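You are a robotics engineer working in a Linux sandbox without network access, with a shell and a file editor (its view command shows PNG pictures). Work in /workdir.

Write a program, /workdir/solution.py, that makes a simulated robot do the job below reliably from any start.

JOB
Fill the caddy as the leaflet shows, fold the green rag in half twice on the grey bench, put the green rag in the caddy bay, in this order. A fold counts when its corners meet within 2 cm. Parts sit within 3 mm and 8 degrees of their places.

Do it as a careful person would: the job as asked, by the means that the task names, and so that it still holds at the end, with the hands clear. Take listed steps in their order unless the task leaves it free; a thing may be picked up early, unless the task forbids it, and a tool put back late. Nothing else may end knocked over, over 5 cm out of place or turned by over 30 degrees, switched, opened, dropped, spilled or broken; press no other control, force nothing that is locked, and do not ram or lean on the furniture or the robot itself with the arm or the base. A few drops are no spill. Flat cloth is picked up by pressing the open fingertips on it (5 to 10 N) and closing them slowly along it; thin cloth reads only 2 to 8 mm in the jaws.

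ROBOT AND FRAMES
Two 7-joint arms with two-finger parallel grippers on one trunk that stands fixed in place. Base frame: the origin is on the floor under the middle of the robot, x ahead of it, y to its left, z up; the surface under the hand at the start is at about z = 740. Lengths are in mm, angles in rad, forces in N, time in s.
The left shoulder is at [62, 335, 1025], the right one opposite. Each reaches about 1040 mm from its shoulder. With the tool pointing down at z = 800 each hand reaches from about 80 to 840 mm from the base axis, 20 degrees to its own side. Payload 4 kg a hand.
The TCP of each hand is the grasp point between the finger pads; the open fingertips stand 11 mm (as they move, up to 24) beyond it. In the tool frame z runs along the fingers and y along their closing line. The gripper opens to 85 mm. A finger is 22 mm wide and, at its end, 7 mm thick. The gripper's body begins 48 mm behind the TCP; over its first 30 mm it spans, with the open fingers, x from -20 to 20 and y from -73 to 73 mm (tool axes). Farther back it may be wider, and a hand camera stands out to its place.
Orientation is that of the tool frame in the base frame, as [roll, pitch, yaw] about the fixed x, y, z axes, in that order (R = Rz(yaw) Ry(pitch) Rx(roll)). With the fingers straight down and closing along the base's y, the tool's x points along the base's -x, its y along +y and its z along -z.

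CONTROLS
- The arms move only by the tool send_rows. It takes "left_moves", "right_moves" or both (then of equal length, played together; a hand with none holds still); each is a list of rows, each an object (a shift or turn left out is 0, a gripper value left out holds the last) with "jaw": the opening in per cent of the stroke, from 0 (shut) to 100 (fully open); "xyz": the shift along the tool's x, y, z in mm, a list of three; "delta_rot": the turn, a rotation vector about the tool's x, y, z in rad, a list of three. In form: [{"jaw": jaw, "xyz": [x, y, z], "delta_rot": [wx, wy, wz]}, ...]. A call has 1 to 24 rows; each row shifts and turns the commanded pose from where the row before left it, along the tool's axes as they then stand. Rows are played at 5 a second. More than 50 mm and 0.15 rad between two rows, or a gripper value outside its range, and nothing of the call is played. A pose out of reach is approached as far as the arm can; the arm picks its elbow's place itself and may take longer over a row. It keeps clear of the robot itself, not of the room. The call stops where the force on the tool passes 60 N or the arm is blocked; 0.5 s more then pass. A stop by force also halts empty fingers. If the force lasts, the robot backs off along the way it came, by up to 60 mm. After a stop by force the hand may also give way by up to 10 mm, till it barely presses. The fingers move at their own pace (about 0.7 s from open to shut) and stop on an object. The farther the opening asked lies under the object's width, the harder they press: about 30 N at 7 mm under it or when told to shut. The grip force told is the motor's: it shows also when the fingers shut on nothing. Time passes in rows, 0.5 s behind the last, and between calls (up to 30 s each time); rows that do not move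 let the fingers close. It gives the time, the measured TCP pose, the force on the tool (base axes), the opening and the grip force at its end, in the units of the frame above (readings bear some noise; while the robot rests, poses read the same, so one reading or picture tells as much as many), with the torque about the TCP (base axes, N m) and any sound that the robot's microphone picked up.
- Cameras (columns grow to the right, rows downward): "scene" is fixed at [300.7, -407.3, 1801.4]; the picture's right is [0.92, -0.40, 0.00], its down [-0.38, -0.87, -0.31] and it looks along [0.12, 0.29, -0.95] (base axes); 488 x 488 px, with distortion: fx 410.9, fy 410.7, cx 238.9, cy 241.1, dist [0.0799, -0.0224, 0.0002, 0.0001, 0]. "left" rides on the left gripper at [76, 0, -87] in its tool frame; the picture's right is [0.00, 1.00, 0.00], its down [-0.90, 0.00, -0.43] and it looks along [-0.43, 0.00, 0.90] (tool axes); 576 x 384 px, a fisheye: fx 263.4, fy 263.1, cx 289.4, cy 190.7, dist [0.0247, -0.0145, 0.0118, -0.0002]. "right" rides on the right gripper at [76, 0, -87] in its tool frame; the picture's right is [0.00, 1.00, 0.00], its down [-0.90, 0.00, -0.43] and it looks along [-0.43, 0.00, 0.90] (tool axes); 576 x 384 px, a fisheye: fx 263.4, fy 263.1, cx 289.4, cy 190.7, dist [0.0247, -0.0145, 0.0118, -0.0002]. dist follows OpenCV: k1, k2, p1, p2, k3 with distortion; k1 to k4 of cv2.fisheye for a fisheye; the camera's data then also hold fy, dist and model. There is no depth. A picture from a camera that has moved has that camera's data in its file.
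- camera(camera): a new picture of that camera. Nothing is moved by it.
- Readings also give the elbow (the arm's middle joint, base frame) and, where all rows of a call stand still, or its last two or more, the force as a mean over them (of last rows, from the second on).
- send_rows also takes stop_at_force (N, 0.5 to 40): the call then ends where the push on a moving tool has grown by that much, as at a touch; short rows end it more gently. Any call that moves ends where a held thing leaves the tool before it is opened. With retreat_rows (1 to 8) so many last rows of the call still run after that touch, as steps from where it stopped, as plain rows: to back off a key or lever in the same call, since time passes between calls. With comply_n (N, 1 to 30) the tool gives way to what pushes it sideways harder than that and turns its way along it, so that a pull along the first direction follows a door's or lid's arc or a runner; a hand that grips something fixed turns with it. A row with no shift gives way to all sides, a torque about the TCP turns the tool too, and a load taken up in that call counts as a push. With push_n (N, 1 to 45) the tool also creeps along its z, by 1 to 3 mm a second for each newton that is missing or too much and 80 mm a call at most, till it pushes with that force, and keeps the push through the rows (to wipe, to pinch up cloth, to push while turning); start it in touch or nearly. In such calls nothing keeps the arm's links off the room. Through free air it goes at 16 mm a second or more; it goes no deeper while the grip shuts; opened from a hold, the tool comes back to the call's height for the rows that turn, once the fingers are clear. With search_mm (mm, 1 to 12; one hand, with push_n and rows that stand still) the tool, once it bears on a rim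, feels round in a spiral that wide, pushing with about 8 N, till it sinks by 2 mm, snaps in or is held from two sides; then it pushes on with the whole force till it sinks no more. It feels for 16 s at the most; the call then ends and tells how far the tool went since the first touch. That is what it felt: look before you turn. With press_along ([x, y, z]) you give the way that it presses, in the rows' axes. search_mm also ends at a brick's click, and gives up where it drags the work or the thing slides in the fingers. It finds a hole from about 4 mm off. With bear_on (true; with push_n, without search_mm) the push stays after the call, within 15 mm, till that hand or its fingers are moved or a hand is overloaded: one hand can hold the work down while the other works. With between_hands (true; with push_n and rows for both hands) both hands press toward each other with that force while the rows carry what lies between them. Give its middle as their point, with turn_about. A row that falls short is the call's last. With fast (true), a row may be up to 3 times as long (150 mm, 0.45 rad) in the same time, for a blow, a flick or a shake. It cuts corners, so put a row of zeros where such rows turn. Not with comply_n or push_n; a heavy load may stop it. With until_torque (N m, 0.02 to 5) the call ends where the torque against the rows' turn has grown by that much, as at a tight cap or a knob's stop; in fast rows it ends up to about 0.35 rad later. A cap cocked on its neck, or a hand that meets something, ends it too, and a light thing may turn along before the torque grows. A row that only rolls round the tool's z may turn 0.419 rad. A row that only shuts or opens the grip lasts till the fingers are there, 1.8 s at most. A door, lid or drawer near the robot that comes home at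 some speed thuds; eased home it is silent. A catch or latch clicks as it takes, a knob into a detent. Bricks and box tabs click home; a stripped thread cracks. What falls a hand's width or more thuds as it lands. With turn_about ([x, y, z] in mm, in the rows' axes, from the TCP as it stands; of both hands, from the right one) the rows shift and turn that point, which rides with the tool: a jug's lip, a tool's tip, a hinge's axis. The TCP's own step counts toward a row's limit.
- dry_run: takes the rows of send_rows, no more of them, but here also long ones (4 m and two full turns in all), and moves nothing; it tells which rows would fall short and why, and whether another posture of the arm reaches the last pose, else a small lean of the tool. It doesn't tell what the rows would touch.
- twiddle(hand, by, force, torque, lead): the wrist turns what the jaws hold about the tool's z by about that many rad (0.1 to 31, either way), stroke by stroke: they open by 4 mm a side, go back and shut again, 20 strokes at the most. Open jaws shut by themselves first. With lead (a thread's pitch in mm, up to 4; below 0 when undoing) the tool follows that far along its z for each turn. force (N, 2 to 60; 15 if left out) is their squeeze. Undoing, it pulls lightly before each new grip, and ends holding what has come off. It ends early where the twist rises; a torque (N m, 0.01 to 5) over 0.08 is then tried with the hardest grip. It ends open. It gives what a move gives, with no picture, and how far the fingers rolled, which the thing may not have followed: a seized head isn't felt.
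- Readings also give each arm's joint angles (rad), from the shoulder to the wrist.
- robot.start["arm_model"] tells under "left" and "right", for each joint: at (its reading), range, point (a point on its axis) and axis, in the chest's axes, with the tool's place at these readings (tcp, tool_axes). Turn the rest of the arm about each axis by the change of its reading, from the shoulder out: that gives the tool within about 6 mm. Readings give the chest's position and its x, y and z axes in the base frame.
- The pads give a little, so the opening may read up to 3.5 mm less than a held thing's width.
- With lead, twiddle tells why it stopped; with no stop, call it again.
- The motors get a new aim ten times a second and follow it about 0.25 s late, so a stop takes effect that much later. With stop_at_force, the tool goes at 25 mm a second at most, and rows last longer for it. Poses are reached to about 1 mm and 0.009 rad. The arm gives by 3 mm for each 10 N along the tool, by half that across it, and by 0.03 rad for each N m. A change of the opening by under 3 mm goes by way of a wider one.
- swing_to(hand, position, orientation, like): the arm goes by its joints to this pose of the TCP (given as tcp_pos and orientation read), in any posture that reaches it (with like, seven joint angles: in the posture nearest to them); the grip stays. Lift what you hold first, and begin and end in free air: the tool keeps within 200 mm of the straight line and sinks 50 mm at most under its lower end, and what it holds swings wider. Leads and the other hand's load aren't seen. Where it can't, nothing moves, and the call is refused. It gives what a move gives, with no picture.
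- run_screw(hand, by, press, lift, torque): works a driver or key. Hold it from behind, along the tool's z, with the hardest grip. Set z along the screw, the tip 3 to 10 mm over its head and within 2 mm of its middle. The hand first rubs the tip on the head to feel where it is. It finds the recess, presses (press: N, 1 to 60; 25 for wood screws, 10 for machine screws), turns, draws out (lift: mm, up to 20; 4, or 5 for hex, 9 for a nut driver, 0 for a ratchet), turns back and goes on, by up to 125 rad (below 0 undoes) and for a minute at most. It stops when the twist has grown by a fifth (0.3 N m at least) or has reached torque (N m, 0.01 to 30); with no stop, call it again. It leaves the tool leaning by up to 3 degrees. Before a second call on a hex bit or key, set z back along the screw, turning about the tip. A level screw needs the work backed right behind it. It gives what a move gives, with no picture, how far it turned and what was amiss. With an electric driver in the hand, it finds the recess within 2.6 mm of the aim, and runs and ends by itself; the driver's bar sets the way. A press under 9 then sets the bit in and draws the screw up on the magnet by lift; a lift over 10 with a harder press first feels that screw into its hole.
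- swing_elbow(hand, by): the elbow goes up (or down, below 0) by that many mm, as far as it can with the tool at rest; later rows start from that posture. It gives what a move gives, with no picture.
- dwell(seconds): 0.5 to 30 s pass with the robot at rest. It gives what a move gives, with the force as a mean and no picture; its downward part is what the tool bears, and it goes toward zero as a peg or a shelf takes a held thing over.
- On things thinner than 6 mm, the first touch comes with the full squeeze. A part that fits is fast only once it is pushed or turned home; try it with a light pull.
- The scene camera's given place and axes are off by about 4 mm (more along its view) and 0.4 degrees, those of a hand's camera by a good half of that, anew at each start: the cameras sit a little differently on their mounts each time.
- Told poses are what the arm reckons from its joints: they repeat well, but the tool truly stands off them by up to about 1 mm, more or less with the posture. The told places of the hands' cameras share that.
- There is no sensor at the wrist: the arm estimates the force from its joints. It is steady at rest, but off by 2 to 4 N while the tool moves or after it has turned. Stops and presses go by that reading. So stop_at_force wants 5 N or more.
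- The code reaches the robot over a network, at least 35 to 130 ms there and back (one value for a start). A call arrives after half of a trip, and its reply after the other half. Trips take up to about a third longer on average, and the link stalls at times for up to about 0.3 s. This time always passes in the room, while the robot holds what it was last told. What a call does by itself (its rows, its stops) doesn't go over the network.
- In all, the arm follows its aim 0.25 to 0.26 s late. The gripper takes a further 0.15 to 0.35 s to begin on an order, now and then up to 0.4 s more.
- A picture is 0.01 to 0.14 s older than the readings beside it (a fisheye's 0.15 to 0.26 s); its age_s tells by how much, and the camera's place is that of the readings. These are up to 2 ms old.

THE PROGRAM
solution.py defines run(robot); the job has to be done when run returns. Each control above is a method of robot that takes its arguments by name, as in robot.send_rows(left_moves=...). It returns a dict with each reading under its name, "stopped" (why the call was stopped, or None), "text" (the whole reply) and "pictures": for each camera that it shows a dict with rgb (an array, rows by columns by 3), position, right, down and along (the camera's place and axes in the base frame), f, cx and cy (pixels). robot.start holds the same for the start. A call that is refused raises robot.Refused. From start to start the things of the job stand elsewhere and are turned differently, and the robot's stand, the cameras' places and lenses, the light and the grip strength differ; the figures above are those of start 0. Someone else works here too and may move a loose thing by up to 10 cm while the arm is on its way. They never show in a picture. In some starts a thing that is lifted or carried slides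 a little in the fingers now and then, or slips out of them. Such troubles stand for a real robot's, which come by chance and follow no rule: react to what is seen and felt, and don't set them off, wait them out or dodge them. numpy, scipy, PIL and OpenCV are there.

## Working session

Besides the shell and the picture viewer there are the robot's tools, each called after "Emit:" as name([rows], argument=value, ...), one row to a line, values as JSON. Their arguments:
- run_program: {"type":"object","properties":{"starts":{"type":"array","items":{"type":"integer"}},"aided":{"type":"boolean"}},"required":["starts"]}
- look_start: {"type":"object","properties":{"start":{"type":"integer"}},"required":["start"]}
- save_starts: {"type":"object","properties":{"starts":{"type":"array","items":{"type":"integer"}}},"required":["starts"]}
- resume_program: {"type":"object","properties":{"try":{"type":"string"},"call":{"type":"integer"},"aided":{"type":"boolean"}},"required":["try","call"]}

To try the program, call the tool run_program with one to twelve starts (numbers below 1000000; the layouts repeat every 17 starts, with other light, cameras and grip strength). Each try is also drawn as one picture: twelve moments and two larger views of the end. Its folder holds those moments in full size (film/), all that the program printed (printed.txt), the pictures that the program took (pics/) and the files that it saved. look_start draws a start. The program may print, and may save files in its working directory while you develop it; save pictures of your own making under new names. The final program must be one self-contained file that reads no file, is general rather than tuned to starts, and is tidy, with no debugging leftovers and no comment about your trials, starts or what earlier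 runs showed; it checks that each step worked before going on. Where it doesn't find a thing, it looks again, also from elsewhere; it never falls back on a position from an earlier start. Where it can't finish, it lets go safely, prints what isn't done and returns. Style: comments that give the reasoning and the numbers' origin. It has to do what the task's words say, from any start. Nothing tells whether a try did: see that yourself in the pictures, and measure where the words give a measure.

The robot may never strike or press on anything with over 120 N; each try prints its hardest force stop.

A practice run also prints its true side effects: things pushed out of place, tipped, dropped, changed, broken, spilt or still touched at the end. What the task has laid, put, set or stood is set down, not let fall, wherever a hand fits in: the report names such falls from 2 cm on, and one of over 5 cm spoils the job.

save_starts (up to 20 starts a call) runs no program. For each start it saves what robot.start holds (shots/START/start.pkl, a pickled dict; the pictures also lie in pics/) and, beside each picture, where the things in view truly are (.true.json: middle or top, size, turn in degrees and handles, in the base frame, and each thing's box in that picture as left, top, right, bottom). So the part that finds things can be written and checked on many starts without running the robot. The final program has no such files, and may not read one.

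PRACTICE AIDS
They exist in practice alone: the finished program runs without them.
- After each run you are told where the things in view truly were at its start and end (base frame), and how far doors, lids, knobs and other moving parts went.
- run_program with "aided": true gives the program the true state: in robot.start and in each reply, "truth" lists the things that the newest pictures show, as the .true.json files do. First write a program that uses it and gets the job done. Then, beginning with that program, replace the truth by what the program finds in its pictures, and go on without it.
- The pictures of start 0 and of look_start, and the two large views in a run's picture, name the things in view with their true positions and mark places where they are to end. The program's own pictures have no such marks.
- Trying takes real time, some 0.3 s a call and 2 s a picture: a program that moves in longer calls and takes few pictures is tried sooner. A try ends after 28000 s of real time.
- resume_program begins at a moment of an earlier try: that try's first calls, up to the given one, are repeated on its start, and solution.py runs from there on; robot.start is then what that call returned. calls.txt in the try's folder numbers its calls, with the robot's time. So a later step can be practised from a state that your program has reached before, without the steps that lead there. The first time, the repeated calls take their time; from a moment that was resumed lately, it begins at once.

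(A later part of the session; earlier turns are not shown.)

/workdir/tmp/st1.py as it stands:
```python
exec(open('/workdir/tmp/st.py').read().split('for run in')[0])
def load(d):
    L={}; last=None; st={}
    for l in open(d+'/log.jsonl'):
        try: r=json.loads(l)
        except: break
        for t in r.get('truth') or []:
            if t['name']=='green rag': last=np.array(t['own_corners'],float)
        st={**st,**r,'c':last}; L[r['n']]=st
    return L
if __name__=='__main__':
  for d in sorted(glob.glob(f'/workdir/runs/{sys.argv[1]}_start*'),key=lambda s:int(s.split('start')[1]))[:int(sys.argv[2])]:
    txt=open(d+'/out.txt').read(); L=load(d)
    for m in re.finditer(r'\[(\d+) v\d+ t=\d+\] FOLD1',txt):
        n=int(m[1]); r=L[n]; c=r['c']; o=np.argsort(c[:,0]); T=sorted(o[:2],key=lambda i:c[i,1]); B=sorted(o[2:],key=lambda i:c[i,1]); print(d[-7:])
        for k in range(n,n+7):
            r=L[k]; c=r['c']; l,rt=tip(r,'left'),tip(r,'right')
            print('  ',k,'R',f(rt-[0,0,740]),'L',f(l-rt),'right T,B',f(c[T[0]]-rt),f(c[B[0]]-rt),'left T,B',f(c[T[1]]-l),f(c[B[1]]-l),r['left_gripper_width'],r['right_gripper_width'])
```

Emit:
run_program(starts=[51,53,54,56,57,61,64,65,66,67,72], aided=true)

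```text
start 51: the program ran to its end; ended at 692 s after 284 calls; force stops 0; side effects: none; picture: runs/060_start51/film.png
truly, at the start (base frame, mm): paint caddy middle [492.0, -81.0, 757.0], turned -95.0 degrees; orange dropper bottle middle [410.0, -421.0, 787.0], turned -20.0 degrees; brown dropper bottle middle [363.0, -315.0, 779.0], turned 171.0 degrees; grey dropper bottle middle [343.0, -450.0, 779.0], turned -26.0 degrees; yellow pigment jar middle [598.0, -497.0, 761.0], turned -53.0 degrees; white rinsing cup middle [408.0, -501.0, 772.0], turned 14.0 degrees; red stippling brush middle [460.0, -385.0, 818.0], turned -90.0 degrees; green rag middle [520.0, 229.0, 759.0], its own corners [[514.0, 293.0, 763.0], [443.0, 257.0, 745.0], [611.0, 113.0, 741.0], [623.0, 260.0, 741.0]], 35% lying open; grey bench top [725.0, -20.0, 740.0], turned -90.0 degrees; caddy bay top [487.0, -143.0, 746.0], turned -95.0 degrees; bottle board middle [465.0, -385.0, 753.0], turned -90.0 degrees; paint caddy leaflet middle [811.0, -142.0, 873.0], turned -83.0 degrees
truly, at the end (base frame, mm): paint caddy middle [492.0, -81.0, 757.0], turned -95.0 degrees; orange dropper bottle middle [410.0, -421.0, 787.0], turned -20.0 degrees; brown dropper bottle middle [363.0, -315.0, 779.0], turned 171.0 degrees; grey dropper bottle middle [343.0, -450.0, 779.0], turned -26.0 degrees; yellow pigment jar middle [598.0, -497.0, 761.0], turned -53.0 degrees; white rinsing cup middle [408.0, -501.0, 772.0], turned 14.0 degrees; red stippling brush middle [460.0, -385.0, 818.0], turned -90.0 degrees; green rag middle [485.0, -133.0, 751.0], its own corners [[430.0, -51.0, 751.0], [424.0, -50.0, 750.0], [424.0, -58.0, 748.0], [435.0, -64.0, 747.0]], 26%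 lying open; grey bench top [725.0, -20.0, 740.0], turned -90.0 degrees; caddy bay top [487.0, -143.0, 746.0], turned -95.0 degrees; bottle board middle [465.0, -385.0, 753.0], turned -90.0 degrees; paint caddy leaflet middle [811.0, -142.0, 873.0], turned -83.0 degrees

start 53: the program ran to its end; ended at 647 s after 265 calls; force stops 0; side effects: none; picture: runs/060_start53/film.png
truly, at the start (base frame, mm): paint caddy middle [552.0, 28.0, 757.0], turned 104.0 degrees; orange dropper bottle middle [401.0, -385.0, 779.0], turned -125.0 degrees; brown dropper bottle middle [572.0, -271.0, 779.0], turned 65.0 degrees; grey dropper bottle middle [393.0, -495.0, 779.0], turned -32.0 degrees; yellow pigment jar middle [694.0, -500.0, 761.0], turned -152.0 degrees; white rinsing cup middle [500.0, -225.0, 768.0], turned 129.0 degrees; red stippling brush middle [510.0, -435.0, 818.0], turned -90.0 degrees; green rag middle [517.0, 232.0, 771.0], its own corners [[542.0, 261.0, 741.0], [409.0, 226.0, 756.0], [480.0, 291.0, 765.0], [637.0, 252.0, 741.0]], 21% lying open; grey bench top [775.0, -70.0, 740.0], turned -90.0 degrees; caddy bay top [538.0, 88.0, 746.0], turned 104.0 degrees; bottle board middle [515.0, -435.0, 753.0], turned -90.0 degrees
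truly, at the end (base frame, mm): paint caddy middle [552.0, 28.0, 757.0], turned 104.0 degrees; orange dropper bottle middle [401.0, -385.0, 779.0], turned -125.0 degrees; brown dropper bottle middle [572.0, -271.0, 779.0], turned 65.0 degrees; grey dropper bottle middle [393.0, -495.0, 779.0], turned -32.0 degrees; yellow pigment jar middle [694.0, -500.0, 761.0], turned -152.0 degrees; white rinsing cup middle [500.0, -225.0, 768.0], turned 129.0 degrees; red stippling brush middle [510.0, -435.0, 818.0], turned -90.0 degrees; green rag middle [533.0, 84.0, 755.0], its own corners [[472.0, 105.0, 747.0], [445.0, 126.0, 757.0], [440.0, 126.0, 757.0], [465.0, 138.0, 765.0]], 25% lying open; grey bench top [775.0, -70.0, 740.0], turned -90.0 degrees; caddy bay top [538.0, 88.0, 746.0], turned 104.0 degrees; bottle board middle [515.0, -435.0, 753.0], turned -90.0 degrees

start 54: the program ran to its end; ended at 527 s after 248 calls; force stops 0; side effects: paint rag on the floor; picture: runs/060_start54/film.png
truly, at the start (base frame, mm): paint caddy middle [438.0, -218.0, 757.0], turned 102.0 degrees; orange dropper bottle middle [605.0, -649.0, 779.0], turned -97.0 degrees; brown dropper bottle middle [558.0, -640.0, 779.0], turned 130.0 degrees; grey dropper bottle middle [295.0, -559.0, 779.0], turned -57.0 degrees; yellow pigment jar middle [430.0, -565.0, 769.0], turned -8.0 degrees; white rinsing cup middle [289.0, -496.0, 768.0], turned 7.0 degrees; red stippling brush middle [438.0, -521.0, 818.0], turned -87.0 degrees; green rag middle [492.0, 45.0, 761.0], its own corners [[470.0, 107.0, 741.0], [407.0, 51.0, 743.0], [452.0, 25.0, 779.0], [575.0, 111.0, 741.0]], 24% lying open; grey bench top [675.0, -170.0, 740.0], turned -90.0 degrees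; caddy bay top [425.0, -158.0, 746.0], turned 102.0 degrees; bottle board middle [443.0, -521.0, 753.0], turned -87.0 degrees
truly, at the end (base frame, mm): paint caddy middle [438.0, -218.0, 757.0], turned 102.0 degrees; orange dropper bottle middle [605.0, -649.0, 779.0], turned -97.0 degrees; brown dropper bottle middle [558.0, -640.0, 779.0], turned 130.0 degrees; grey dropper bottle middle [295.0, -559.0, 779.0], turned -57.0 degrees; yellow pigment jar middle [430.0, -565.0, 769.0], turned -8.0 degrees; white rinsing cup middle [289.0, -496.0, 768.0], turned 7.0 degrees; red stippling brush middle [438.0, -521.0, 818.0], turned -87.0 degrees; grey bench top [675.0, -170.0, 740.0], turned -90.0 degrees; caddy bay top [425.0, -158.0, 746.0], turned 102.0 degrees; rusty roadside barrier middle [605.0, 663.0, 752.0], turned -86.0 degrees; paint caddy leaflet middle [762.0, -254.0, 873.0], turned -90.0 degrees

start 56: the program ran to its end; ended at 544 s after 221 calls; force stops 0; side effects: none; picture: runs/060_start56/film.png
truly, at the start (base frame, mm): paint caddy middle [495.0, -194.0, 757.0], turned 78.0 degrees; orange dropper bottle middle [393.0, -491.0, 779.0], turned -88.0 degrees; brown dropper bottle middle [427.0, -538.0, 779.0], turned -67.0 degrees; grey dropper bottle middle [628.0, -422.0, 779.0], turned 55.0 degrees; yellow pigment jar middle [418.0, -622.0, 761.0], turned 23.0 degrees; white rinsing cup middle [444.0, -706.0, 768.0], turned 161.0 degrees; red stippling brush middle [572.0, -613.0, 818.0], turned -90.0 degrees; green rag middle [534.0, 106.0, 768.0], its own corners [[560.0, 150.0, 744.0], [464.0, 121.0, 741.0], [493.0, 109.0, 788.0], [656.0, 127.0, 741.0]], 21% lying open; caddy bay top [508.0, -134.0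, 746.0], turned 78.0 degrees; bottle board middle [577.0, -613.0, 753.0], turned -90.0 degrees
truly, at the end (base frame, mm): paint caddy middle [495.0, -194.0, 757.0], turned 78.0 degrees; orange dropper bottle middle [393.0, -491.0, 779.0], turned -88.0 degrees; brown dropper bottle middle [427.0, -538.0, 779.0], turned -67.0 degrees; grey dropper bottle middle [628.0, -422.0, 779.0], turned 55.0 degrees; yellow pigment jar middle [418.0, -622.0, 761.0], turned 23.0 degrees; white rinsing cup middle [444.0, -706.0, 768.0], turned 161.0 degrees; red stippling brush middle [572.0, -613.0, 818.0], turned -90.0 degrees; green rag middle [457.0, -133.0, 764.0], its own corners [[420.0, -72.0, 756.0], [414.0, -160.0, 747.0], [326.0, -143.0, 731.0], [454.0, -50.0, 755.0]], 28% lying open; caddy bay top [508.0, -134.0, 746.0], turned 78.0 degrees; bottle board middle [577.0, -613.0, 753.0], turned -90.0 degrees; paint caddy leaflet middle [813.0, -254.0, 873.0], turned -79.0 degrees

start 57: the program ran to its end; ended at 794 s after 334 calls; force stops 0; side effects: none; picture: runs/060_start57/film.png
truly, at the start (base frame, mm): paint caddy middle [551.0, -119.0, 757.0], turned -97.0 degrees; orange dropper bottle middle [419.0, -465.0, 779.0], turned 145.0 degrees; brown dropper bottle middle [411.0, -411.0, 779.0], turned 22.0 degrees; grey dropper bottle middle [505.0, -520.0, 787.0], turned -104.0 degrees; yellow pigment jar middle [585.0, -365.0, 769.0], turned 100.0 degrees; white rinsing cup middle [637.0, -498.0, 768.0], turned -93.0 degrees; red stippling brush middle [519.0, -432.0, 818.0], turned -94.0 degrees; green rag middle [518.0, 212.0, 764.0], its own corners [[528.0, 262.0, 741.0], [433.0, 227.0, 743.0], [498.0, 240.0, 809.0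], [627.0, 235.0, 741.0]], 24% lying open; grey bench top [775.0, -70.0, 740.0], turned -90.0 degrees; caddy bay top [543.0, -180.0, 746.0], turned -97.0 degrees; bottle board middle [524.0, -433.0, 753.0], turned -94.0 degrees; paint caddy leaflet middle [847.0, -185.0, 873.0], turned -100.0 degrees
truly, at the end (base frame, mm): paint caddy middle [551.0, -119.0, 757.0], turned -97.0 degrees; orange dropper bottle middle [419.0, -465.0, 779.0], turned 145.0 degrees; brown dropper bottle middle [411.0, -411.0, 779.0], turned 22.0 degrees; grey dropper bottle middle [505.0, -520.0, 787.0], turned -104.0 degrees; yellow pigment jar middle [585.0, -365.0, 769.0], turned 100.0 degrees; white rinsing cup middle [637.0, -498.0, 768.0], turned -93.0 degrees; red stippling brush middle [519.0, -432.0, 818.0], turned -94.0 degrees; green rag middle [548.0, -180.0, 755.0], its own corners [[482.0, -102.0, 753.0], [482.0, -102.0, 751.0], [498.0, -102.0, 747.0], [514.0, -107.0, 747.0]], 25% lying open; grey bench top [775.0, -70.0, 740.0], turned -90.0 degrees; caddy bay top [543.0, -180.0, 746.0], turned -97.0 degrees; bottle board middle [524.0, -433.0, 753.0], turned -94.0 degrees; paint caddy leaflet middle [847.0, -185.0, 873.0], turned -100.0 degrees

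start 61: the program ran to its end; ended at 558 s after 221 calls; force stops 0; side effects: none; picture: runs/060_start61/film.png
truly, at the start (base frame, mm): paint caddy middle [469.0, -215.0, 757.0], turned -79.0 degrees; orange dropper bottle middle [382.0, -634.0, 787.0], turned -115.0 degrees; brown dropper bottle middle [538.0, -566.0, 779.0], turned 158.0 degrees; grey dropper bottle middle [296.0, -470.0, 779.0], turned 39.0 degrees; yellow pigment jar middle [440.0, -551.0, 769.0], turned 130.0 degrees; white rinsing cup middle [345.0, -707.0, 772.0], turned -6.0 degrees; red stippling brush middle [416.0, -593.0, 818.0], turned -93.0 degrees; green rag middle [450.0, 39.0, 764.0], its own corners [[456.0, 72.0, 741.0], [363.0, 25.0, 741.0], [389.0, 52.0, 790.0], [538.0, 79.0, 741.0]], 19% lying open; grey bench top [675.0, -220.0, 740.0], turned -90.0 degrees; caddy bay top [481.0, -276.0, 746.0], turned -79.0 degrees; bottle board middle [421.0, -594.0, 753.0], turned -93.0 degrees; paint caddy leaflet middle [762.0, -332.0, 873.0], turned -86.0 degrees
truly, at the end (base frame, mm): paint caddy middle [469.0, -215.0, 757.0], turned -79.0 degrees; orange dropper bottle middle [382.0, -634.0, 787.0], turned -115.0 degrees; brown dropper bottle middle [538.0, -566.0, 779.0], turned 158.0 degrees; grey dropper bottle middle [296.0, -470.0, 779.0], turned 39.0 degrees; yellow pigment jar middle [440.0, -551.0, 769.0], turned 130.0 degrees; white rinsing cup middle [345.0, -707.0, 772.0], turned -6.0 degrees; red stippling brush middle [416.0, -593.0, 818.0], turned -93.0 degrees; green rag middle [479.0, -269.0, 753.0], its own corners [[392.0, -231.0, 747.0], [394.0, -246.0, 747.0], [411.0, -194.0, 747.0], [389.0, -218.0, 747.0]], 28% lying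 open; grey bench top [675.0, -220.0, 740.0], turned -90.0 degrees; caddy bay top [481.0, -276.0, 746.0], turned -79.0 degrees; bottle board middle [421.0, -594.0, 753.0], turned -93.0 degrees; paint caddy leaflet middle [762.0, -332.0, 873.0], turned -86.0 degrees

start 64: the program ran to its end; ended at 667 s after 282 calls; force stops 0; side effects: none; picture: runs/060_start64/film.png
truly, at the start (base frame, mm): paint caddy middle [386.0, -133.0, 757.0], turned 111.0 degrees; orange dropper bottle middle [480.0, -621.0, 779.0], turned -28.0 degrees; brown dropper bottle middle [489.0, -397.0, 779.0], turned -45.0 degrees; grey dropper bottle middle [247.0, -416.0, 779.0], turned -87.0 degrees; yellow pigment jar middle [370.0, -505.0, 769.0], turned -92.0 degrees; white rinsing cup middle [522.0, -494.0, 768.0], turned 79.0 degrees; red stippling brush middle [350.0, -447.0, 818.0], turned -94.0 degrees; green rag middle [415.0, 176.0, 764.0], its own corners [[432.0, 210.0, 741.0], [338.0, 187.0, 741.0], [344.0, 195.0, 778.0], [511.0, 211.0, 741.0]], 19% lying open; grey bench top [625.0, -70.0, 740.0], turned -90.0 degrees; caddy bay top [364.0, -74.0, 746.0], turned 111.0 degrees; bottle board middle [355.0, -448.0, 753.0], turned -94.0 degrees; paint caddy leaflet middle [710.0, -179.0, 873.0], turned -76.0 degrees
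truly, at the end (base frame, mm): paint caddy middle [386.0, -133.0, 757.0], turned 111.0 degrees; orange dropper bottle middle [480.0, -621.0, 779.0], turned -28.0 degrees; brown dropper bottle middle [489.0, -397.0, 779.0], turned -45.0 degrees; grey dropper bottle middle [247.0, -416.0, 779.0], turned -87.0 degrees; yellow pigment jar middle [370.0, -505.0, 769.0], turned -92.0 degrees; white rinsing cup middle [522.0, -494.0, 768.0], turned 79.0 degrees; red stippling brush middle [350.0, -447.0, 818.0], turned -94.0 degrees; green rag middle [353.0, -74.0, 755.0], its own corners [[256.0, -43.0, 749.0], [266.0, -51.0, 747.0], [278.0, -46.0, 747.0], [270.0, -23.0, 747.0]], 26% lying open; grey bench top [625.0, -70.0, 740.0], turned -90.0 degrees; caddy bay top [364.0, -74.0, 746.0], turned 111.0 degrees; bottle board middle [355.0, -448.0, 753.0], turned -94.0 degrees; paint caddy leaflet middle [710.0, -179.0, 873.0], turned -76.0 degrees

start 65: the program ran to its end; ended at 713 s after 308 calls; force stops 0; side effects: none; picture: runs/060_start65/film.png
truly, at the start (base frame, mm): paint caddy middle [512.0, -195.0, 757.0], turned -91.0 degrees; orange dropper bottle middle [613.0, -446.0, 779.0], turned 31.0 degrees; brown dropper bottle middle [634.0, -731.0, 779.0], turned 31.0 degrees; grey dropper bottle middle [658.0, -603.0, 779.0], turned -88.0 degrees; yellow pigment jar middle [422.0, -461.0, 761.0], turned -178.0 degrees; white rinsing cup middle [502.0, -713.0, 768.0], turned -146.0 degrees; red stippling brush middle [510.0, -535.0, 818.0], turned -90.0 degrees; green rag middle [501.0, 127.0, 763.0], its own corners [[530.0, 158.0, 741.0], [412.0, 128.0, 741.0], [480.0, 184.0, 763.0], [598.0, 123.0, 741.0]], 21% lying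 open; grey bench top [775.0, -170.0, 740.0], turned -90.0 degrees; caddy bay top [511.0, -257.0, 746.0], turned -91.0 degrees; bottle board middle [515.0, -535.0, 753.0], turned -90.0 degrees
truly, at the end (base frame, mm): paint caddy middle [512.0, -195.0, 757.0], turned -91.0 degrees; orange dropper bottle middle [613.0, -446.0, 779.0], turned 31.0 degrees; brown dropper bottle middle [634.0, -731.0, 779.0], turned 31.0 degrees; grey dropper bottle middle [658.0, -603.0, 779.0], turned -88.0 degrees; yellow pigment jar middle [422.0, -461.0, 761.0], turned -178.0 degrees; white rinsing cup middle [502.0, -713.0, 768.0], turned -146.0 degrees; red stippling brush middle [510.0, -535.0, 818.0], turned -90.0 degrees; green rag middle [513.0, -255.0, 752.0], its own corners [[432.0, -190.0, 756.0], [474.0, -175.0, 762.0], [440.0, -194.0, 747.0], [437.0, -195.0, 753.0]], 28% lying open; grey bench top [775.0, -170.0, 740.0], turned -90.0 degrees; caddy bay top [511.0, -257.0, 746.0], turned -91.0 degrees; bottle board middle [515.0, -535.0, 753.0], turned -90.0 degrees; paint caddy leaflet middle [857.0, -284.0, 873.0], turned -96.0 degrees

start 66: the program ran to its end; ended at 771 s after 329 calls; force stops 0; side effects: none; picture: runs/060_start66/film.png
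truly, at the start (base frame, mm): paint caddy middle [530.0, -130.0, 757.0], turned 178.0 degrees; orange dropper bottle middle [611.0, -354.0, 779.0], turned 115.0 degrees; brown dropper bottle middle [606.0, -607.0, 779.0], turned 170.0 degrees; grey dropper bottle middle [417.0, -558.0, 779.0], turned 130.0 degrees; yellow pigment jar middle [669.0, -472.0, 761.0], turned -139.0 degrees; white rinsing cup middle [393.0, -398.0, 768.0], turned 77.0 degrees; red stippling brush middle [510.0, -435.0, 818.0], turned -90.0 degrees; green rag middle [539.0, 184.0, 759.0], its own corners [[556.0, 240.0, 746.0], [454.0, 213.0, 743.0], [617.0, 201.0, 762.0], [638.0, 213.0, 741.0]], 25% lying open; grey bench top [775.0, -70.0, 740.0], turned -90.0 degrees; caddy bay top [468.0, -128.0, 746.0], turned 178.0 degrees; bottle board middle [515.0, -435.0, 753.0], turned -90.0 degrees
truly, at the end (base frame, mm): paint caddy middle [530.0, -130.0, 757.0], turned 178.0 degrees; orange dropper bottle middle [611.0, -354.0, 779.0], turned 115.0 degrees; brown dropper bottle middle [606.0, -607.0, 779.0], turned 170.0 degrees; grey dropper bottle middle [417.0, -558.0, 779.0], turned 130.0 degrees; yellow pigment jar middle [669.0, -472.0, 761.0], turned -139.0 degrees; white rinsing cup middle [393.0, -398.0, 768.0], turned 77.0 degrees; red stippling brush middle [510.0, -435.0, 818.0], turned -90.0 degrees; green rag middle [579.0, 222.0, 744.0], its own corners [[434.0, 361.0, 742.0], [457.0, 66.0, 741.0], [648.0, 96.0, 743.0], [681.0, 370.0, 771.0]], 82% lying open; grey bench top [775.0, -70.0, 740.0], turned -90.0 degrees; caddy bay top [468.0, -128.0, 746.0], turned 178.0 degrees; orange t-shirt middle [972.0, 428.0, 784.0], its own corners (two of the hem, then the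 upper outer ends) [[878.0, 420.0, 743.0], [982.0, 447.0, 742.0], [891.0, 299.0, 752.0], [903.0, 488.0, 741.0]], the middle of its top edge [1082.0, 396.0, 745.0], 12% lying open; paint caddy leaflet middle [853.0, -194.0, 873.0], turned -90.0 degrees; rusty roadside barrier middle [705.0, 763.0, 752.0], turned -86.0 degrees

start 67: the program ran to its end; ended at 825 s after 348 calls; force stops 0; side effects: none; picture: runs/060_start67/film.png
truly, at the start (base frame, mm): paint caddy middle [547.0, -159.0, 757.0], turned -97.0 degrees; orange dropper bottle middle [576.0, -569.0, 787.0], turned 160.0 degrees; brown dropper bottle middle [667.0, -427.0, 779.0], turned 165.0 degrees; grey dropper bottle middle [424.0, -454.0, 779.0], turned -42.0 degrees; yellow pigment jar middle [401.0, -384.0, 761.0], turned 25.0 degrees; white rinsing cup middle [407.0, -533.0, 768.0], turned 120.0 degrees; red stippling brush middle [525.0, -473.0, 818.0], turned -95.0 degrees; green rag middle [552.0, 158.0, 764.0], its own corners [[588.0, 192.0, 741.0], [449.0, 188.0, 771.0], [495.0, 206.0, 770.0], [658.0, 164.0, 741.0]], 23% lying open; grey bench top [775.0, -120.0, 740.0], turned -90.0 degrees; caddy bay top [540.0, -221.0, 746.0], turned -97.0 degrees; bottle board middle [530.0, -474.0, 753.0], turned -95.0 degrees
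truly, at the end (base frame, mm): paint caddy middle [547.0, -159.0, 757.0], turned -97.0 degrees; orange dropper bottle middle [576.0, -569.0, 787.0], turned 160.0 degrees; brown dropper bottle middle [667.0, -427.0, 779.0], turned 165.0 degrees; grey dropper bottle middle [424.0, -454.0, 779.0], turned -42.0 degrees; yellow pigment jar middle [401.0, -384.0, 761.0], turned 25.0 degrees; white rinsing cup middle [407.0, -533.0, 768.0], turned 120.0 degrees; red stippling brush middle [525.0, -473.0, 818.0], turned -95.0 degrees; green rag middle [541.0, -217.0, 750.0], its own corners [[478.0, -144.0, 747.0], [498.0, -164.0, 747.0], [481.0, -140.0, 752.0], [475.0, -141.0, 748.0]], 27% lying open; grey bench top [775.0, -120.0, 740.0], turned -90.0 degrees; caddy bay top [540.0, -221.0, 746.0], turned -97.0 degrees; bottle board middle [530.0, -474.0, 753.0], turned -95.0 degrees; paint caddy leaflet middle [853.0, -209.0, 873.0], turned -107.0 degrees

start 72: the program ran to its end; ended at 592 s after 249 calls; force stops 0; side effects: none; picture: runs/060_start72/film.png
truly, at the start (base frame, mm): paint caddy middle [414.0, -33.0, 757.0], turned 79.0 degrees; orange dropper bottle middle [464.0, -411.0, 779.0], turned 81.0 degrees; brown dropper bottle middle [418.0, -601.0, 779.0], turned -125.0 degrees; grey dropper bottle middle [543.0, -604.0, 779.0], turned 169.0 degrees; yellow pigment jar middle [254.0, -303.0, 758.0], turned 90.0 degrees; white rinsing cup middle [488.0, -343.0, 768.0], turned -117.0 degrees; red stippling brush middle [358.0, -353.0, 818.0], turned -87.0 degrees; green rag middle [429.0, 209.0, 768.0], its own corners [[410.0, 240.0, 741.0], [353.0, 148.0, 742.0], [389.0, 221.0, 813.0], [519.0, 241.0, 742.0]], 20%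 lying open; grey bench top [625.0, -20.0, 740.0], turned -90.0 degrees; caddy bay top [426.0, 28.0, 746.0], turned 79.0 degrees; bottle board middle [363.0, -353.0, 753.0], turned -87.0 degrees; paint caddy leaflet middle [701.0, -119.0, 873.0], turned -96.0 degrees
truly, at the end (base frame, mm): paint caddy middle [419.0, -31.0, 757.0], turned 78.0 degrees; orange dropper bottle middle [464.0, -411.0, 779.0], turned 81.0 degrees; brown dropper bottle middle [418.0, -601.0, 779.0], turned -125.0 degrees; grey dropper bottle middle [543.0, -604.0, 779.0], turned 169.0 degrees; yellow pigment jar middle [254.0, -303.0, 758.0], turned 90.0 degrees; white rinsing cup middle [488.0, -343.0, 768.0], turned -117.0 degrees; red stippling brush middle [358.0, -353.0, 818.0], turned -87.0 degrees; green rag middle [432.0, 32.0, 751.0], its own corners [[375.0, 111.0, 747.0], [367.0, 107.0, 747.0], [366.0, 111.0, 748.0], [387.0, 107.0, 761.0]], 27% lying open; grey bench top [625.0, -20.0, 740.0], turned -90.0 degrees; caddy bay top [432.0, 30.0, 746.0], turned 78.0 degrees; bottle board middle [363.0, -353.0, 753.0], turned -87.0 degrees; paint caddy leaflet middle [701.0, -119.0, 873.0], turned -96.0 degrees
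```

```bash
cd /workdir; export OMP_NUM_THREADS=1; python3 tmp/rb.py 060 | cut -c1-2600
```

```text
060_start51 <90s #48 v12 OPEN> L3.1 1@43; E162 v12 L3.1 2@21; E301 v13 R2.5 3@55; laid 259 0.6 v14| R1.6 3@40; laid 160 0.37 v15| <245s #107 v16 OPEN> L2.5 3@10; E249 v16 L3.1 1@72; E247 v17 L1.9 2@37; E308 v18 R1.9 0@39; laid 256 0.58 v19| R2.5 0@46; laid 230 0.58 v20| <430s #182 v21 OPEN> L1.9 1@38; E285 v21 R3.1 3@84; laid 269 0.47 v22| R2.8 2@32; laid 209 0.71 v23| L2.5 0@28 R2.8 3@24; laid 264 0.81 v24| L2.5 0@61 R2.5 3@59; <612s #248 v25 FOLD1 1.6 [128,123,-54,-55]> laid 244 0.43 v25| <625s #254 v25 F1 [9,9]> <636s #259 v26 HALF top-bottom [[-9,-1],[-9,-1]] z [-10,3,2,1] [295. 145.]> <645s #262 v26 OVER jut 22 2.8> held 9 off 8 <660s #271 v28 F2 (np.float64(1.5000000000000426),146.5) top 753.0> <670s #274 v28 OVER jut 50 6.5> <680s #278 v29 BAY 104 3.7 max 48> STOWED 18 centre [-1.3  9.1  5. ] <692s #284 v30 CHECKED [147.2 144.7   0.9]>

060_start53 <135s #62 v12 OPEN> L2.9 1@29; E276 v12 R1.9 0@46; {!82 STOP stopped in row 17 (left hand): the held thing left the tool; the commanded pose is now the } <197s #82 v13 TROUBLE the rag slipped None> <248s #105 v15 OPEN> L4.8 3@32; E218 v15 L4.3 1@24; E198 v16 L2.9 2@34; E277 v17 R2.9 0@72; laid 293 0.42 v18| R3.6 1@22; laid 184 0.71 v19| L2.4 3@23 R2.4 0@36; laid 259 0.79 v20| L2.4 2@18 R2.4 1@31; laid 250 0.83 v21| L2.4 3@24 R2.4 0@27; laid 262 0.78 v22| L2.4 3@60 R2.4 0@66; <565s #229 v23 FOLD1 1.6 [125,118,-54,-54]> laid 234 0.47 v23| <577s #235 v23 F1 [12,10]> <587s #239 v24 HALF top-bottom [[-4,11],[-9,5]] z [1,15,-5,-8] [297. 146.]> <597s #242 v24 OVER jut 25 3.1> held 16 off 16 <613s #251 v26 F2 (np.float64(4.500000000000014),146.00000000000006) top 758.0> <623s #254 v26 OVER jut 36 6.8> <634s #259 v27 BAY 117 3.1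 max 67> STOWED 38 centre [-4.2 -3.6  9. ] <647s #265 v28 CHECKED [155.  144.9   0.9]>

060_start54 <130s #60 v12 OPEN> L2.3 0@46; E333 v12 R2.3 2@77; laid 311 0.52 v13| R2.3 3@30; laid 227 0.79 v14| L2.3 1@24 R2.7 2@20; laid 269 0.81 v15| L2.3 1@56 R2.3 2@63; <292s #124 v16 FOLD1 1.6 [126,125,-51,-56]> laid 247 0.48 v16| <305s #130 v16 F1 [11,5]> <316s #134 v17 HALF top-bottom [[-5,10],[-2,5]] z [-9,-11,1,7] [290. 143.]> <326s #137 v17 OVER jut 26 3.1> held 17 off 17 <342s #146 v19 F2 (np.float64(6.999999999999979),149.5) top 764.0> <352s #149 v19 OVER jut 52 16.0> {!151 STOP stopped in row 15 (left hand): the held thing left the tool; the commanded pose is now the} <359s #151 v19 TROUBLE stopped in row 15 (left hand): the held thing left the tool; the commanded pose is now the measured on> <405s #176 v24 TROUBLE the rag is nowhere to be seen (np.float64(6.999999999999979),149.5)> <446s #200 v29 TROUBLE the rag is nowhere to be seen (np.float64(6.999999999999979),149.5)> <486s #224 v34 TROUBLE the rag is nowhere to be seen (np.float64(6.999999999999979),149.5)> <527s #248 v39 TROUBLE the rag is nowhere to be seen (np.float64(6.999999999999979),149.5)>

060_start56 <87s #44 v12 OPEN> L3.3 2@37; E123 v12 L2.4 3@16; E264 v13 R3.6 2@62; laid 245 0.36 v14| <211s #93 v16 OPEN> L2.4 1@34; E263 v16 L2.4 3@58; E280 v17 R2.1 1@82; laid 272 0.43 v18| L2.4 2@22 R2.4 1@62; laid 211 0.8 v20| L2.4 3@28 R1.2 0@20; 8 R2.4 0@37; laid 263 0.81 v21| L2.4 3@56 R2.4 0@26; <457s #186 v22 FOLD1 1.6 [126,123,-19,-48]> laid 251 0.46 v22| <471s #192 v22 F1 [8,4]> <482s #196 v23 HALF top-bottom [[-8,2],[-4,2]] z [1,1,-10,-13] [299. 145.]> <492s #199 v23 OVER jut 24 3.6> held 12 off 8 <509s #208 v25 F2 (np.float64(-1.000000000000007),147.99999999999994) top 762.0> <520s #211 v25 OVER jut 39 12.0> <530s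 #215 v26 BAY 114 11.7 max 130> STOWED 158 centre [-49.9   1.3  18. ] <544s #221 v27 TROUBLE the rag is not all in the bay (200.10104370117188,134.06210327148438,np.float64(0.8180320275332872))>

060_start57 <88s #47 v12 OPEN> L3.2 1@40; E154 v12 L2.8 2@18; E272 v13 R2.0 2@51; laid 291 0.55 v14| R2.5 2@12; laid 194 0.69 v15| L2.5 0@28 R2.5 1@24; laid 264 0.81 v16| L2.5 0@62 R2.5 1@60; <291s #126 v17 FOLD1 1.6 [125,123,-53,-54]> laid 246 0.45 v17| <305s #132 v17 F1 [7,5]> <316s #136 v18 HALF top-bottom [[-2,7],[-5,0]] z [-8,1,2,-6] [286. 147.]> <325s #139 v18 OVER jut 29 2.8> held 9 off 14 <341s #148 v20 F2 (np.float64(1.499999999999993),153.0) top 754.0> <351s #151 v20 OVER jut 41 8.0> <360s #155 v21 BAY 112 4.5 max 51> STOWED 13 centre [-7.7  2.1  4. ] <371s #161 v22 CHECKED [149.5 145.    0.9]> <392s #172 v24 OPEN> L0.8 0@112; 8 L3.2 0@96; E278 v24 R4.0 1@78; laid 208 0.29 v25| <496s #209 v26 OPEN> L0.0 0@31; 8 L2.0 0@14; E272 v26 L2.0 0@6; E227 v27 R2.0 3@112; laid 230 0.45 v28| L2.5 1@29 R2.5 2@27; laid 257 0.77 v30| L2.5 0@28 R2.5 3@23; laid 269 0.8 v31| L2.5 0@62 R2.5 3@59; <713s #299 v32 FOLD1 1.7 [126,102,-49,-56]> laid 231 0.44 v32| <726s #305 v32 F1 [14,17]> <737s #309 v33 HALF top-bottom [[8,-11],[-7,-16]] z [-7,1,3,1] [299. 144.]> <745s #312 v33 OVER jut 11 3.2> held 33 off 33 <761s #321 v35 F2 (np.float64(-5.5),149.99999999999994) top 769.0> <772s #324 v35 OVER jut 49 4.8> <781s #328 v36 BAY 104 3.5 max 65> STOWED 32 centre [5.3 0.3 9. ] <793s #334 v37 CHECKED [143.4 141.5   0.9]>

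060_start61 <92s #46 v12 OPEN> L4.4 2@37; E148 v12 L2.0 3@40; E336 v13 R2.0 1@60; laid 336 0.42 v14| R2.7 0@23; laid 217 0.28 v15| <240s #105 v16 OPEN> L2.7 2@29; E230 v16 L2.0 3@44; E341 v17 R2.0 1@46; laid 364 0.35 v18| R2.0 0@20; laid 246 0.75 v19| L2.4 2@23 R2.4 1@29; laid 262 0.83 v20| L2.4 2@59 R2.4 1@59; <477s #186 v21 FOLD1 1.6 [125,125,-52,-53]> laid 249 0.47 v21| <490s #192 v21 F1 [6,4]> <500s #196 v22 HALF top-bottom [[-4,5],[2,4]] z [2,1,-12,-6] [294. 144.]> <510s #199 v22 OVER jut 25 2.4> held 13 off 15 <526s #208 v24 F2 (np.float64(7.000000000000043),155.00000000000003) top 750.0> <537s #211 v24 OVER jut 40 4.4> <546s #215 v25 BAY 113 3.7 max 33> STOWED 55 centre [-1.8  6.3  7. ] <558s #221 v26 TROUBLE in the bay the rag measures 166 by 152 mm (166.00267028808594,151.90284729003906,np.float64(0.887026>

060_start64 <87s #44 v12 OPEN> L8.3 1@20; E126 v12 <112s #55 v13 TROUBLE the rag is not in view None> <133s #67 v15 OPEN> L3.5 3@50; E209 v15 L3.2 1@14; E261 v16 L2.4 0@39; E281 v17 R4.8 3@43; laid 248 0.61 v18| R2.4 3@38; laid 195 0.5 v19| L4.0 1@49 R2.4 2@30; laid 174 0.6 v20| <365s #158 v21 OPEN> L1.9 3@33; E251 v21 {!180 STOP stopped in row 2 (left hand): the held thing left the tool; the commanded pose is now the } L0.0 1@18; 8 L3.5 1@4; E260 v22 L2.4 3@35; E325 v23 R1.9 1@81; laid 320 0.53 v24| R2.9 2@35; laid 233 0.78 v25| L2.4 3@68 R2.4 2@61; <587s #247 v26 FOLD1 1.5 [126,124,-56,-63]> <597s #251 v26 via -28 -52> laid 249 0.46 v26| <600s #253 v26 F1 [3,3]> <611s #257 v27 HALF top-bottom [[-3,1],[-3,-2]] z [-6,1,1,-8] [291. 145.]> <620s #260 v27 OVER jut 25 2.9> held 11 off 16 <636s #269 v29 F2 (np.float64(3.9999999999999574),158.00000000000006) top 753.0> <646s #272 v29 OVER jut 39 6.1> <655s #276 v30 BAY 113 4.5 max 62> STOWED 28 centre [-10.3   0.7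   9. ] <667s #282 v31 CHECKED [154.2 147.7   0.9]>

060_start65 <85s #46 v12 OPEN> L4.0 2@32; E132 v12 <110s #57 v13 TROUBLE the rag is not in view None> <132s #70 v15 OPEN> L3.5 3@39; E277 v15 R2.0 2@39; laid 230 0.46 v16| <199s #97 v17 OPEN> L2.0 1@29; E332 v17 R1.5 2@18; laid 295 0.5 v18| R2.4 0@34; laid 244 0.74 v19| L2.9 2@23 R2.4 3@26; laid 224 0.7 v20| <357s #156 v21 OPEN> L2.0 3@14; E243 v21 L2.4 1@36; E168 v22 L9.7 3@23; E288 v23 <462s #204 v25 OPEN> L2.0 0@53; E301 v25 R2.9 3@28; laid 273 0.58 v26| R0.9 3@38; 8 R2.4 3@42; laid 241 0.62 v27| L2.4 1@25 R2.4 2@24; laid 264 0.81 v28| L2.4 1@59 R2.4 2@62; <633s #273 v29 FOLD1 1.6 [126,124,-54,-55]> laid 246 0.49 v29| <646s #279 v29 F1 [11,13]> <656s #283 v30 HALF top-bottom [[-7,8],[-9,10]] z [-10,-15,1,11] [300. 144.]> <666s #286 v30 OVER jut 27 3.3> held 16 off 14 <682s #295 v32 F2 (np.float64(8.499999999999936),146.0) top 769.0> <692s #298 v32 OVER jut 40 3.5> <700s #302 v33 BAY 112 3.3 max 57> STOWED 45 centre [1.8 1.9 6. ] <713s #308 v34 TROUBLE in the bay the rag measures 162 by 152 mm (162.00669860839844,151.6201629638672,np.float64(0.8678736>

060_start66 <88s #45 v12 OPEN> L4.4 1@39; E221 v12 L1.9 3@37; E342 v13 R2.2 1@40; laid 367 0.38 v14| R4.4 0@34; laid 215 0.33 v15| <225s #104 v16 OPEN> L4.8 0@76; E245 v16 L4.1 3@27; E184 v17 L4.4 2@18; E145 v18 L3.0 1@21; E165 v19 <374s #164 v21 OPEN> L10.0 1@43; E316 v21 R2.2 1@81; laid 285 0.51 v22| R2.2 0@45; laid 207 0.58 v23| L4.1 2@45 R2.2 1@32; laid 171 0.67 v24| <514s #222 v25 OPEN> L1.9 0@47; E242 v25 <562s #242 v27 OPEN> L4.4 0@44; E254 v27 R5.2 1@33; laid 266 0.35 v28| R2.2 1@32; laid 131 0.45 v29| <665s #284 v30 OPEN> L0.0 3@43; 8 L1.9 3@39; E287 v30 R1.9 1@102; laid 283 0.6 v31| R2.2 2@31; laid 230 0.79 v32| <771s #329 v32 TROUBLE the rag could not be spread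 None>

060_start67 <92s #46 v12 OPEN> L3.6 2@24; E275 v12 <129s #63 v14 OPEN> L2.9 2@21; E314 v14 R3.1 1@65; laid 287 0.37 v15| R1.6 1@30; laid 211 0.85 v16| L2.3 3@26 R2.9 2@25; laid 264 0.84 v17| L2.3 3@59 R2.3 2@59; <288s #126 v18 FOLD1 1.6 [126,126,-52,-54]> laid 244 0.48 v18| <300s #132 v18 F1 [7,8]> <310s #136 v19 HALF top-bottom [[-6,3],[-8,1]] z [0,6,1,-7] [298. 143.]> <320s #139 v19 OVER jut 30 3.6> held 12 off 17 <335s #148 v21 F2 (np.float64(2.9999999999999716),156.49999999999997) top 760.0> <345s #151 v21 OVER jut 42 9.1> <356s #156 v22 BAY 112 4.7 max 34> STOWED 13 centre [-10.    3.4   5. ] <367s #162 v23 CHECKED [149.4 143.1   0.9]> <388s #174 v25 OPEN> L1.6 2@36; 8 L2.3 2@34; E266 v25 L2.3 1@29; E278 v26 R0.0 0@36; 8 R2.1 0@44; laid 277 0.58 v27| <542s #233 v29 OPEN> L2.3 0@37; E272 v29 L2.3 2@55; E304 v30 R3.6 1@29; laid 281 0.32 v31| R3.9 0@42; laid 353 0.44 v32| L2.3 2@23 R2.3 1@27; laid 257 0.83 v33| L2.3 2@61 R2.3 1@58; <744s #313 v34 FOLD1 1.6 [127,126,-52,-55]> laid 252 0.46 v34| <757s #319 v34 F1 [6,7]> <767s #323 v35 HALF top-bottom [[-4,-4],[-7,-1]] z [3,1,-12,0] [298. 144.]> <777s #326 v35 OVER jut 25 3.1> held 8 off 9 <793s #335 v37 F2 (np.float64(7.105427357601002e-15),147.00000000000003) top 754.0> <803s #338 v37 OVER jut 44 6.8> <812s #342 v38 BAY 109 5.2 max 60> STOWED 33 centre [1.2 2.4 4. ] <824s #348 v39 CHECKED [149.7 145.8   1. ]>

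060_start72 <139s #65 v12 OPEN> L3.9 3@59; E271 v12 L2.9 0@23; E179 v13 L2.3 2@29; E323 v14 <250s #108 v14 TROUBLE the right hand cannot look at the rag None> {!114 ['left hand out of reach, : row 3 (row 3: joint 1 at its end ; short by 7.0 mm and 0.0 rad)']} {!116 ['left hand out of reach, : row 1 (row 1: joint 1 at its end ; short by 14.0 mm and 0.0 rad)']} {!117 ['left hand out of reach, : row 3 (row 3: joint 1 at its end ; short by 17.0 mm and 0.0 rad)']} {!119 ['left hand out of reach, : row 1 (row 1: joint 1 at its end ; short by 14.0 mm and 0.0 rad)']} {!120 ['left hand out of reach, : row 2 (row 2: joint 1 at its end ; short by 15.0 mm and 0.0 rad)']} {!121 ['left hand out of reach, : row 1 (row 1: joint 1 at its end ; short by 16.0 mm and 0.0 rad)']} {!122 ['left hand out of reach, : row 1 (row 1: joint 1 at its end ; short by 16.0 mm and 0.0 rad)']} <300s #133 v16 OPEN> L2.1 3@31; E360 v16 R2.3 2@18; laid 311 0.53 v17| R2.3 0@46; laid 230 0.71 v18| L2.3 2@23 R2.3 1@22; laid 230 0.73 v19| L2.9 3@26 R2.3 0@28; <472s #203 v20 via -27 -18> laid 245 0.75 v20| L2.3 3@72 R2.3 0@66; <504s #214 v21 FOLD1 1.5 [127,126,-54,-67]> <517s #218 v21 via -27 -136> laid 236 0.46 v21| <520s #220 v21 F1 [9,13]> <531s #224 v22 HALF top-bottom [[-5,8],[-2,13]] z [2,3,-5,-17] [292. 147.]> <541s #227 v22 OVER jut 28 13.3> held 35 off 22 <558s #236 v24 F2 (np.float64(-2.999999999999986),154.49999999999994) top 773.0> <568s #239 v24 OVER jut 33 4.4> <578s #243 v25 BAY 119 3.6 max 27> STOWED 21 centre [1.6 3.  5. ] <592s #249 v26 CHECKED [156.6 146.3   0.9]>
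```

```bash
cd /workdir; export OMP_NUM_THREADS=1; python3 tmp/st.py 060; python3 tmp/st2.py 060; python3 tmp/st3.py 060
```

```text
060_start51 ang 0 R (123, 28) L (128,-22) far R (-54, 25) L (-55,-24) T-B right ( -9, -1) left ( -9, -1) len T,B (292,293)
    hover Tf ( -8,  0) Tm,Bm-tip (-47,-12, 16) (-39, -4, 19) | held tip ( 33, 15, 17) ( -7, -3,  1) (-13, -2,  2) (-13, -2, 17) ( -4, -2, 30) | F2 ( -7, -3) (-14, -2) (-15, -5) (-12, -1)
060_start53 ang -4 R (118, 25) L (125,-32) far R (-54, 35) L (-54,-24) T-B right ( -4, 11) left ( -9,  5) len T,B (287,292)
    hover Tf ( -3, 12) Tm,Bm-tip (-48, -5, 22) (-39,  1, 17) | held tip ( 33, 25, 17) (-11,  5,  1) (-12, 17, 15) (-13,  1, 23) ( -5,  9, 28) | F2 (-11,  5) (-15, 15) (-13, -1) ( -8,  9)
060_start54 ang -1 R (126, 19) L (125,-27) far R (-56, 26) L (-51,-21) T-B right ( -5, 10) left ( -2,  5) len T,B (289,294)
    hover Tf ( -4, 11) Tm,Bm-tip (-53,  1, 24) (-45, 21, 19) | held tip ( 44, 26, 17) ( -3, -3,  1) ( -7,  7,  7) ( -6, -4, 19) ( -7, 13, 32) | F2 ( -3, -3) ( -8,  7) ( -5, -6) ( -9, 11)
060_start56 ang -3 R (123, 22) L (126,-25) far R (-19, 16) L (-48,-28) T-B right ( -8,  2) left ( -4,  2) len T,B (290,290)
    hover Tf ( -6,  2) Tm,Bm-tip (-47, -2, 23) (-42,  7, 22) | held tip ( 41, 22, 17) ( -1,  0,  1) ( -8,  3,  1) ( -3, -2, 22) (  0, 10, 38) | F2 ( -1,  0) ( -8,  3) ( -7,  0) ( -3,  2)
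060_start57 ang 1 R (123, 23) L (125,-28) far R (-53, 27) L (-54,-27) T-B right ( -2,  7) left ( -5,  0) len T,B (288,295)
    hover Tf ( -2,  7) Tm,Bm-tip (-46, -3, 27) (-43, -1, 22) | held tip ( 39, 28, 17) (  0,  5,  1) ( -1, 12,  2) ( -6,  5, 30) ( -3,  9, 31) | F2 (  0,  5) ( -1, 12) (-10,  1) ( -8,  7)
060_start57 ang -5 R (102, 50) L (126, -9) far R (-49, 30) L (-56,-25) T-B right (  8,-11) left ( -7,-16) len T,B (289,292)
    hover Tf (  9,-10) Tm,Bm-tip (-42,-20,  3) (-39, -4, 16) | held tip ( 47,  2, 16) (-11,  8,  1) ( -4, -4,  3) (  2,-10, 18) ( 10,-18, 26) | F2 (-11,  8) ( -4, -3) (  4,-15) (  9,-18)
060_start61 ang 0 R (125, 26) L (125,-22) far R (-52, 25) L (-53,-25) T-B right ( -4,  5) left (  2,  4) len T,B (290,291)
    hover Tf ( -4,  5) Tm,Bm-tip (-52, -8, 20) (-51, 15, 16) | held tip ( 44, 22, 16) ( -1,  1,  1) ( -3,  7,  2) ( -7,  3, 17) (-11, 10, 24) | F2 ( -1,  1) ( -4,  7) (-10,  3) (-13, 10)
060_start64 ang 5 R (124, 26) L (126,-27) far R (-56, 21) L (-63,-26) T-B right ( -3,  1) left ( -3, -2) len T,B (290,293)
    hover Tf ( -2,  1) Tm,Bm-tip (-52, 11, 18) (-46, 17, 18) | held tip ( 42, 14, 17) (  2,  1,  1) (  0,  0,  1) ( -4, -8, 16) ( -5,  1, 37) | F2 (  2,  1) ( -3,  0) (-12, -7) (-13,  0)
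060_start65 ang -1 R (126, 20) L (124,-32) far R (-54, 27) L (-55,-20) T-B right ( -7,  8) left ( -9, 10) len T,B (289,286)
    hover Tf ( -6,  9) Tm,Bm-tip (-55, -1, 20) (-46,  7, 13) | held tip ( 44, 26, 16) ( -2,  2,  1) ( -6, 11, 11) ( -3,  1, 14) ( -2, 17, 30) | F2 ( -2,  2) ( -6, 11) ( -6,  5) ( -3, 16)
060_start67 ang -0 R (126, 23) L (126,-27) far R (-52, 25) L (-54,-22) T-B right ( -6,  3) left ( -8,  1) len T,B (293,295)
    hover Tf ( -5,  3) Tm,Bm-tip (-55, -4, 25) (-46, -2, 23) | held tip ( 42, 27, 17) (  1,  3,  1) ( -4,  6,  6) (-11,  2, 19) ( -3,  7, 28) | F2 (  1,  3) ( -4,  6) (-16,  6) ( -7,  7)
060_start67 ang 1 R (126, 29) L (127,-21) far R (-52, 21) L (-55,-24) T-B right ( -4, -4) left ( -7, -1) len T,B (296,293)
    hover Tf ( -3, -3) Tm,Bm-tip (-54,  4, 18) (-43, 18, 23) | held tip ( 46, 18, 17) ( -6,  6,  1) ( -9,  2,  2) ( -6, -2, 15) ( -2,  0, 30) | F2 ( -6,  6) (-10,  2) ( -9, -2) ( -5, -1)
060_start72 ang 3 R (126, 35) L (127,-26) far R (-54, 37) L (-67,  9) T-B right ( -5,  8) left ( -2, 13) len T,B (290,286)
    hover Tf ( -4,  8) Tm,Bm-tip (-49, -9, 30) (-39,  3, 27) | held tip ( 41, 26, 17) ( -4, -2,  2) ( -7,  3,  3) ( 25,-12,  8) (  5,  7, 41) | F2 ( -4, -2) ( -7,  3) ( 10,-10) ( -6,  5)
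start51 bench out ( -0, -1,  2, -2) side ( -0,  7,  8,  5)  jut 50 6.5 hang (106,108,109, 97) bay out (  0, 11, 12,  6) side (  0,  5, 13, 13) z (  1,  2,  4,  5)
start53 bench out ( -0,-10,  6, -4) side ( -0,  4,  2, -3) hang (114,125,136,104) bay out (  0, 21, 26, -1) side (  0, 27, 28, 34) z (  1, 11, 11, 19)
start54 bench out ( -0,-10,  3,-14) side ( -0,  5,  2,  6)  jut 52 16.0 start56 bench out ( -0, -3, -0, -2) side ( -0,  7,  6,  2)  jut 39 12.0 hang (135,158,208,101) bay out (  0,-12, 77,-29) side (  0,-87,-89, 29) z ( 10,  1,-15,  9)
start57 bench out ( -0, -7,  4, -2) side ( -0,  1, 10,  8)  jut 41 8.0 hang (117,114,120,107) bay out (  0,  2, 10, -0) side (  0, -5,  5,  7) z (  1,  2,  2,  3)
start57 bench out ( -0, 11, 23, 26) side ( -0, -7,-15,-20)  jut 49 4.8 hang ( 96,100,102,101) bay out (  0, 16, 32, 32) side (  0,  3,  1,  1) z (  1,  1,  5,  7)
start61 bench out ( -0, -6, -2, -9) side ( -0,  3,  9, 12)  jut 40 4.4 hang (130,125,126, 96) bay out (  0, -1, -0,-26) side (  0, 15, 28, 48) z (  1,  1,  1,  1)
start64 bench out ( -0,  1,  8,  1) side ( -0,  5, 14, 15)  jut 39 6.1 hang (123,124,128,102) bay out (  0, 13, 20, -1) side (  0, -0, 11, 24) z (  1,  1,  3,  1)
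start65 bench out ( -0, -9, -3,-14) side ( -0,  4,  4,  1)  jut 40 3.5 hang (119,114,119, 71) bay out (  0,  3,  8,-34) side (  0, -1,  4, 20) z (  1,  7, 10, 16)
start67 bench out ( -0, -3, -3, -4) side ( -0,  5, 17,  8)  jut 42 9.1 hang (115,119,119,114) bay out (  0,  8,  9,  5) side (  0, -1,  9,  4) z (  1,  3,  7,  9)
start67 bench out ( -0,  4,  8,  7) side ( -0,  4,  3, -1)  jut 44 6.8 hang (111,113,111,100) bay out (  0, 22, 25, 19) side (  0, 17, 20, 22) z (  1,  1,  2,  6)
start72 bench out ( -0, -5,  8, -7) side ( -0,  3,-14,  2) hang (118,124,125,103) bay out (  0,  7,  9,-13) side (  0, -6, -2, -1) z (  1,  1,  2, 15)
start51 half Bf -271 mv 20 tip (  8,  3)  jut 22 2.8 hover Bf -100 tip ( 36,120) held Bf -103 z (  4,  6) F2 Bf -103 (  4,  6) tip (  9,  4)  jut 50 6.5
start53 half Bf -271 mv 24 tip (  8,  3)  jut 25 3.1 hover Bf -110 tip ( 35,119) held Bf -105 z ( 17, 10) F2 Bf -105 ( 17, 10) tip (  8,  3)  jut 36 6.8
start54 half Bf -270 mv 26 tip (  9,  5)  jut 26 3.1 hover Bf -102 tip ( 38,118) held Bf -105 z ( 12,  7) F2 Bf -105 ( 12,  7) tip ( 10,  4)  jut 52 16.0
start56 half Bf -270 mv 21 tip (  6,  4)  jut 24 3.6 hover Bf -106 tip ( 35,118) held Bf -106 z ( 22, 15) F2 Bf -106 ( 22, 15) tip (  7,  2)  jut 39 12.0
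start57 half Bf -267 mv 28 tip (  8,  7)  jut 29 2.8 hover Bf -112 tip ( 36,117) held Bf -107 z (  4,  1) F2 Bf -107 (  4,  1) tip (  8,  2)  jut 41 8.0
start57 half Bf -271 mv 11 tip (  7,  6)  jut 11 3.2 hover Bf -93 tip ( 36,117) held Bf -85 z (  9,  8) F2 Bf -85 (  9,  8) tip (  8,  5)  jut 49 4.8
start61 half Bf -270 mv 23 tip (  9,  3)  jut 25 2.4 hover Bf -107 tip ( 38,120) held Bf -106 z (  7,  4) F2 Bf -106 (  7,  4) tip (  8,  5)  jut 40 4.4
start64 half Bf -265 mv 27 tip (  9,  3)  jut 25 2.9 hover Bf -103 tip ( 35,120) held Bf -102 z (  4,  5) F2 Bf -102 (  4,  5) tip (  7,  4)  jut 39 6.1
start65 half Bf -271 mv 20 tip (  7,  5)  jut 27 3.3 hover Bf -108 tip ( 36,118) held Bf -106 z ( 20,  9) F2 Bf -106 ( 20,  9) tip (  6,  6)  jut 40 3.5
start67 half Bf -265 mv 30 tip (  8,  4)  jut 30 3.6 hover Bf -108 tip ( 37,118) held Bf -105 z ( 18, 15) F2 Bf -105 ( 18, 15) tip (  9,  2)  jut 42 9.1
start67 half Bf -264 mv 28 tip (  9,  4)  jut 25 3.1 hover Bf -92 tip ( 36,118) held Bf -86 z (  3,  5) F2 Bf -86 (  3,  5) tip (  9,  3)  jut 44 6.8
start72 half Bf -268 mv 24 tip (  9,  2)  jut 28 13.3 hover Bf -103 tip ( 37,120) held Bf -105 z ( 33,  3) F2 Bf -105 ( 33,  3) tip (  8,  6)  jut 33 4.4
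```

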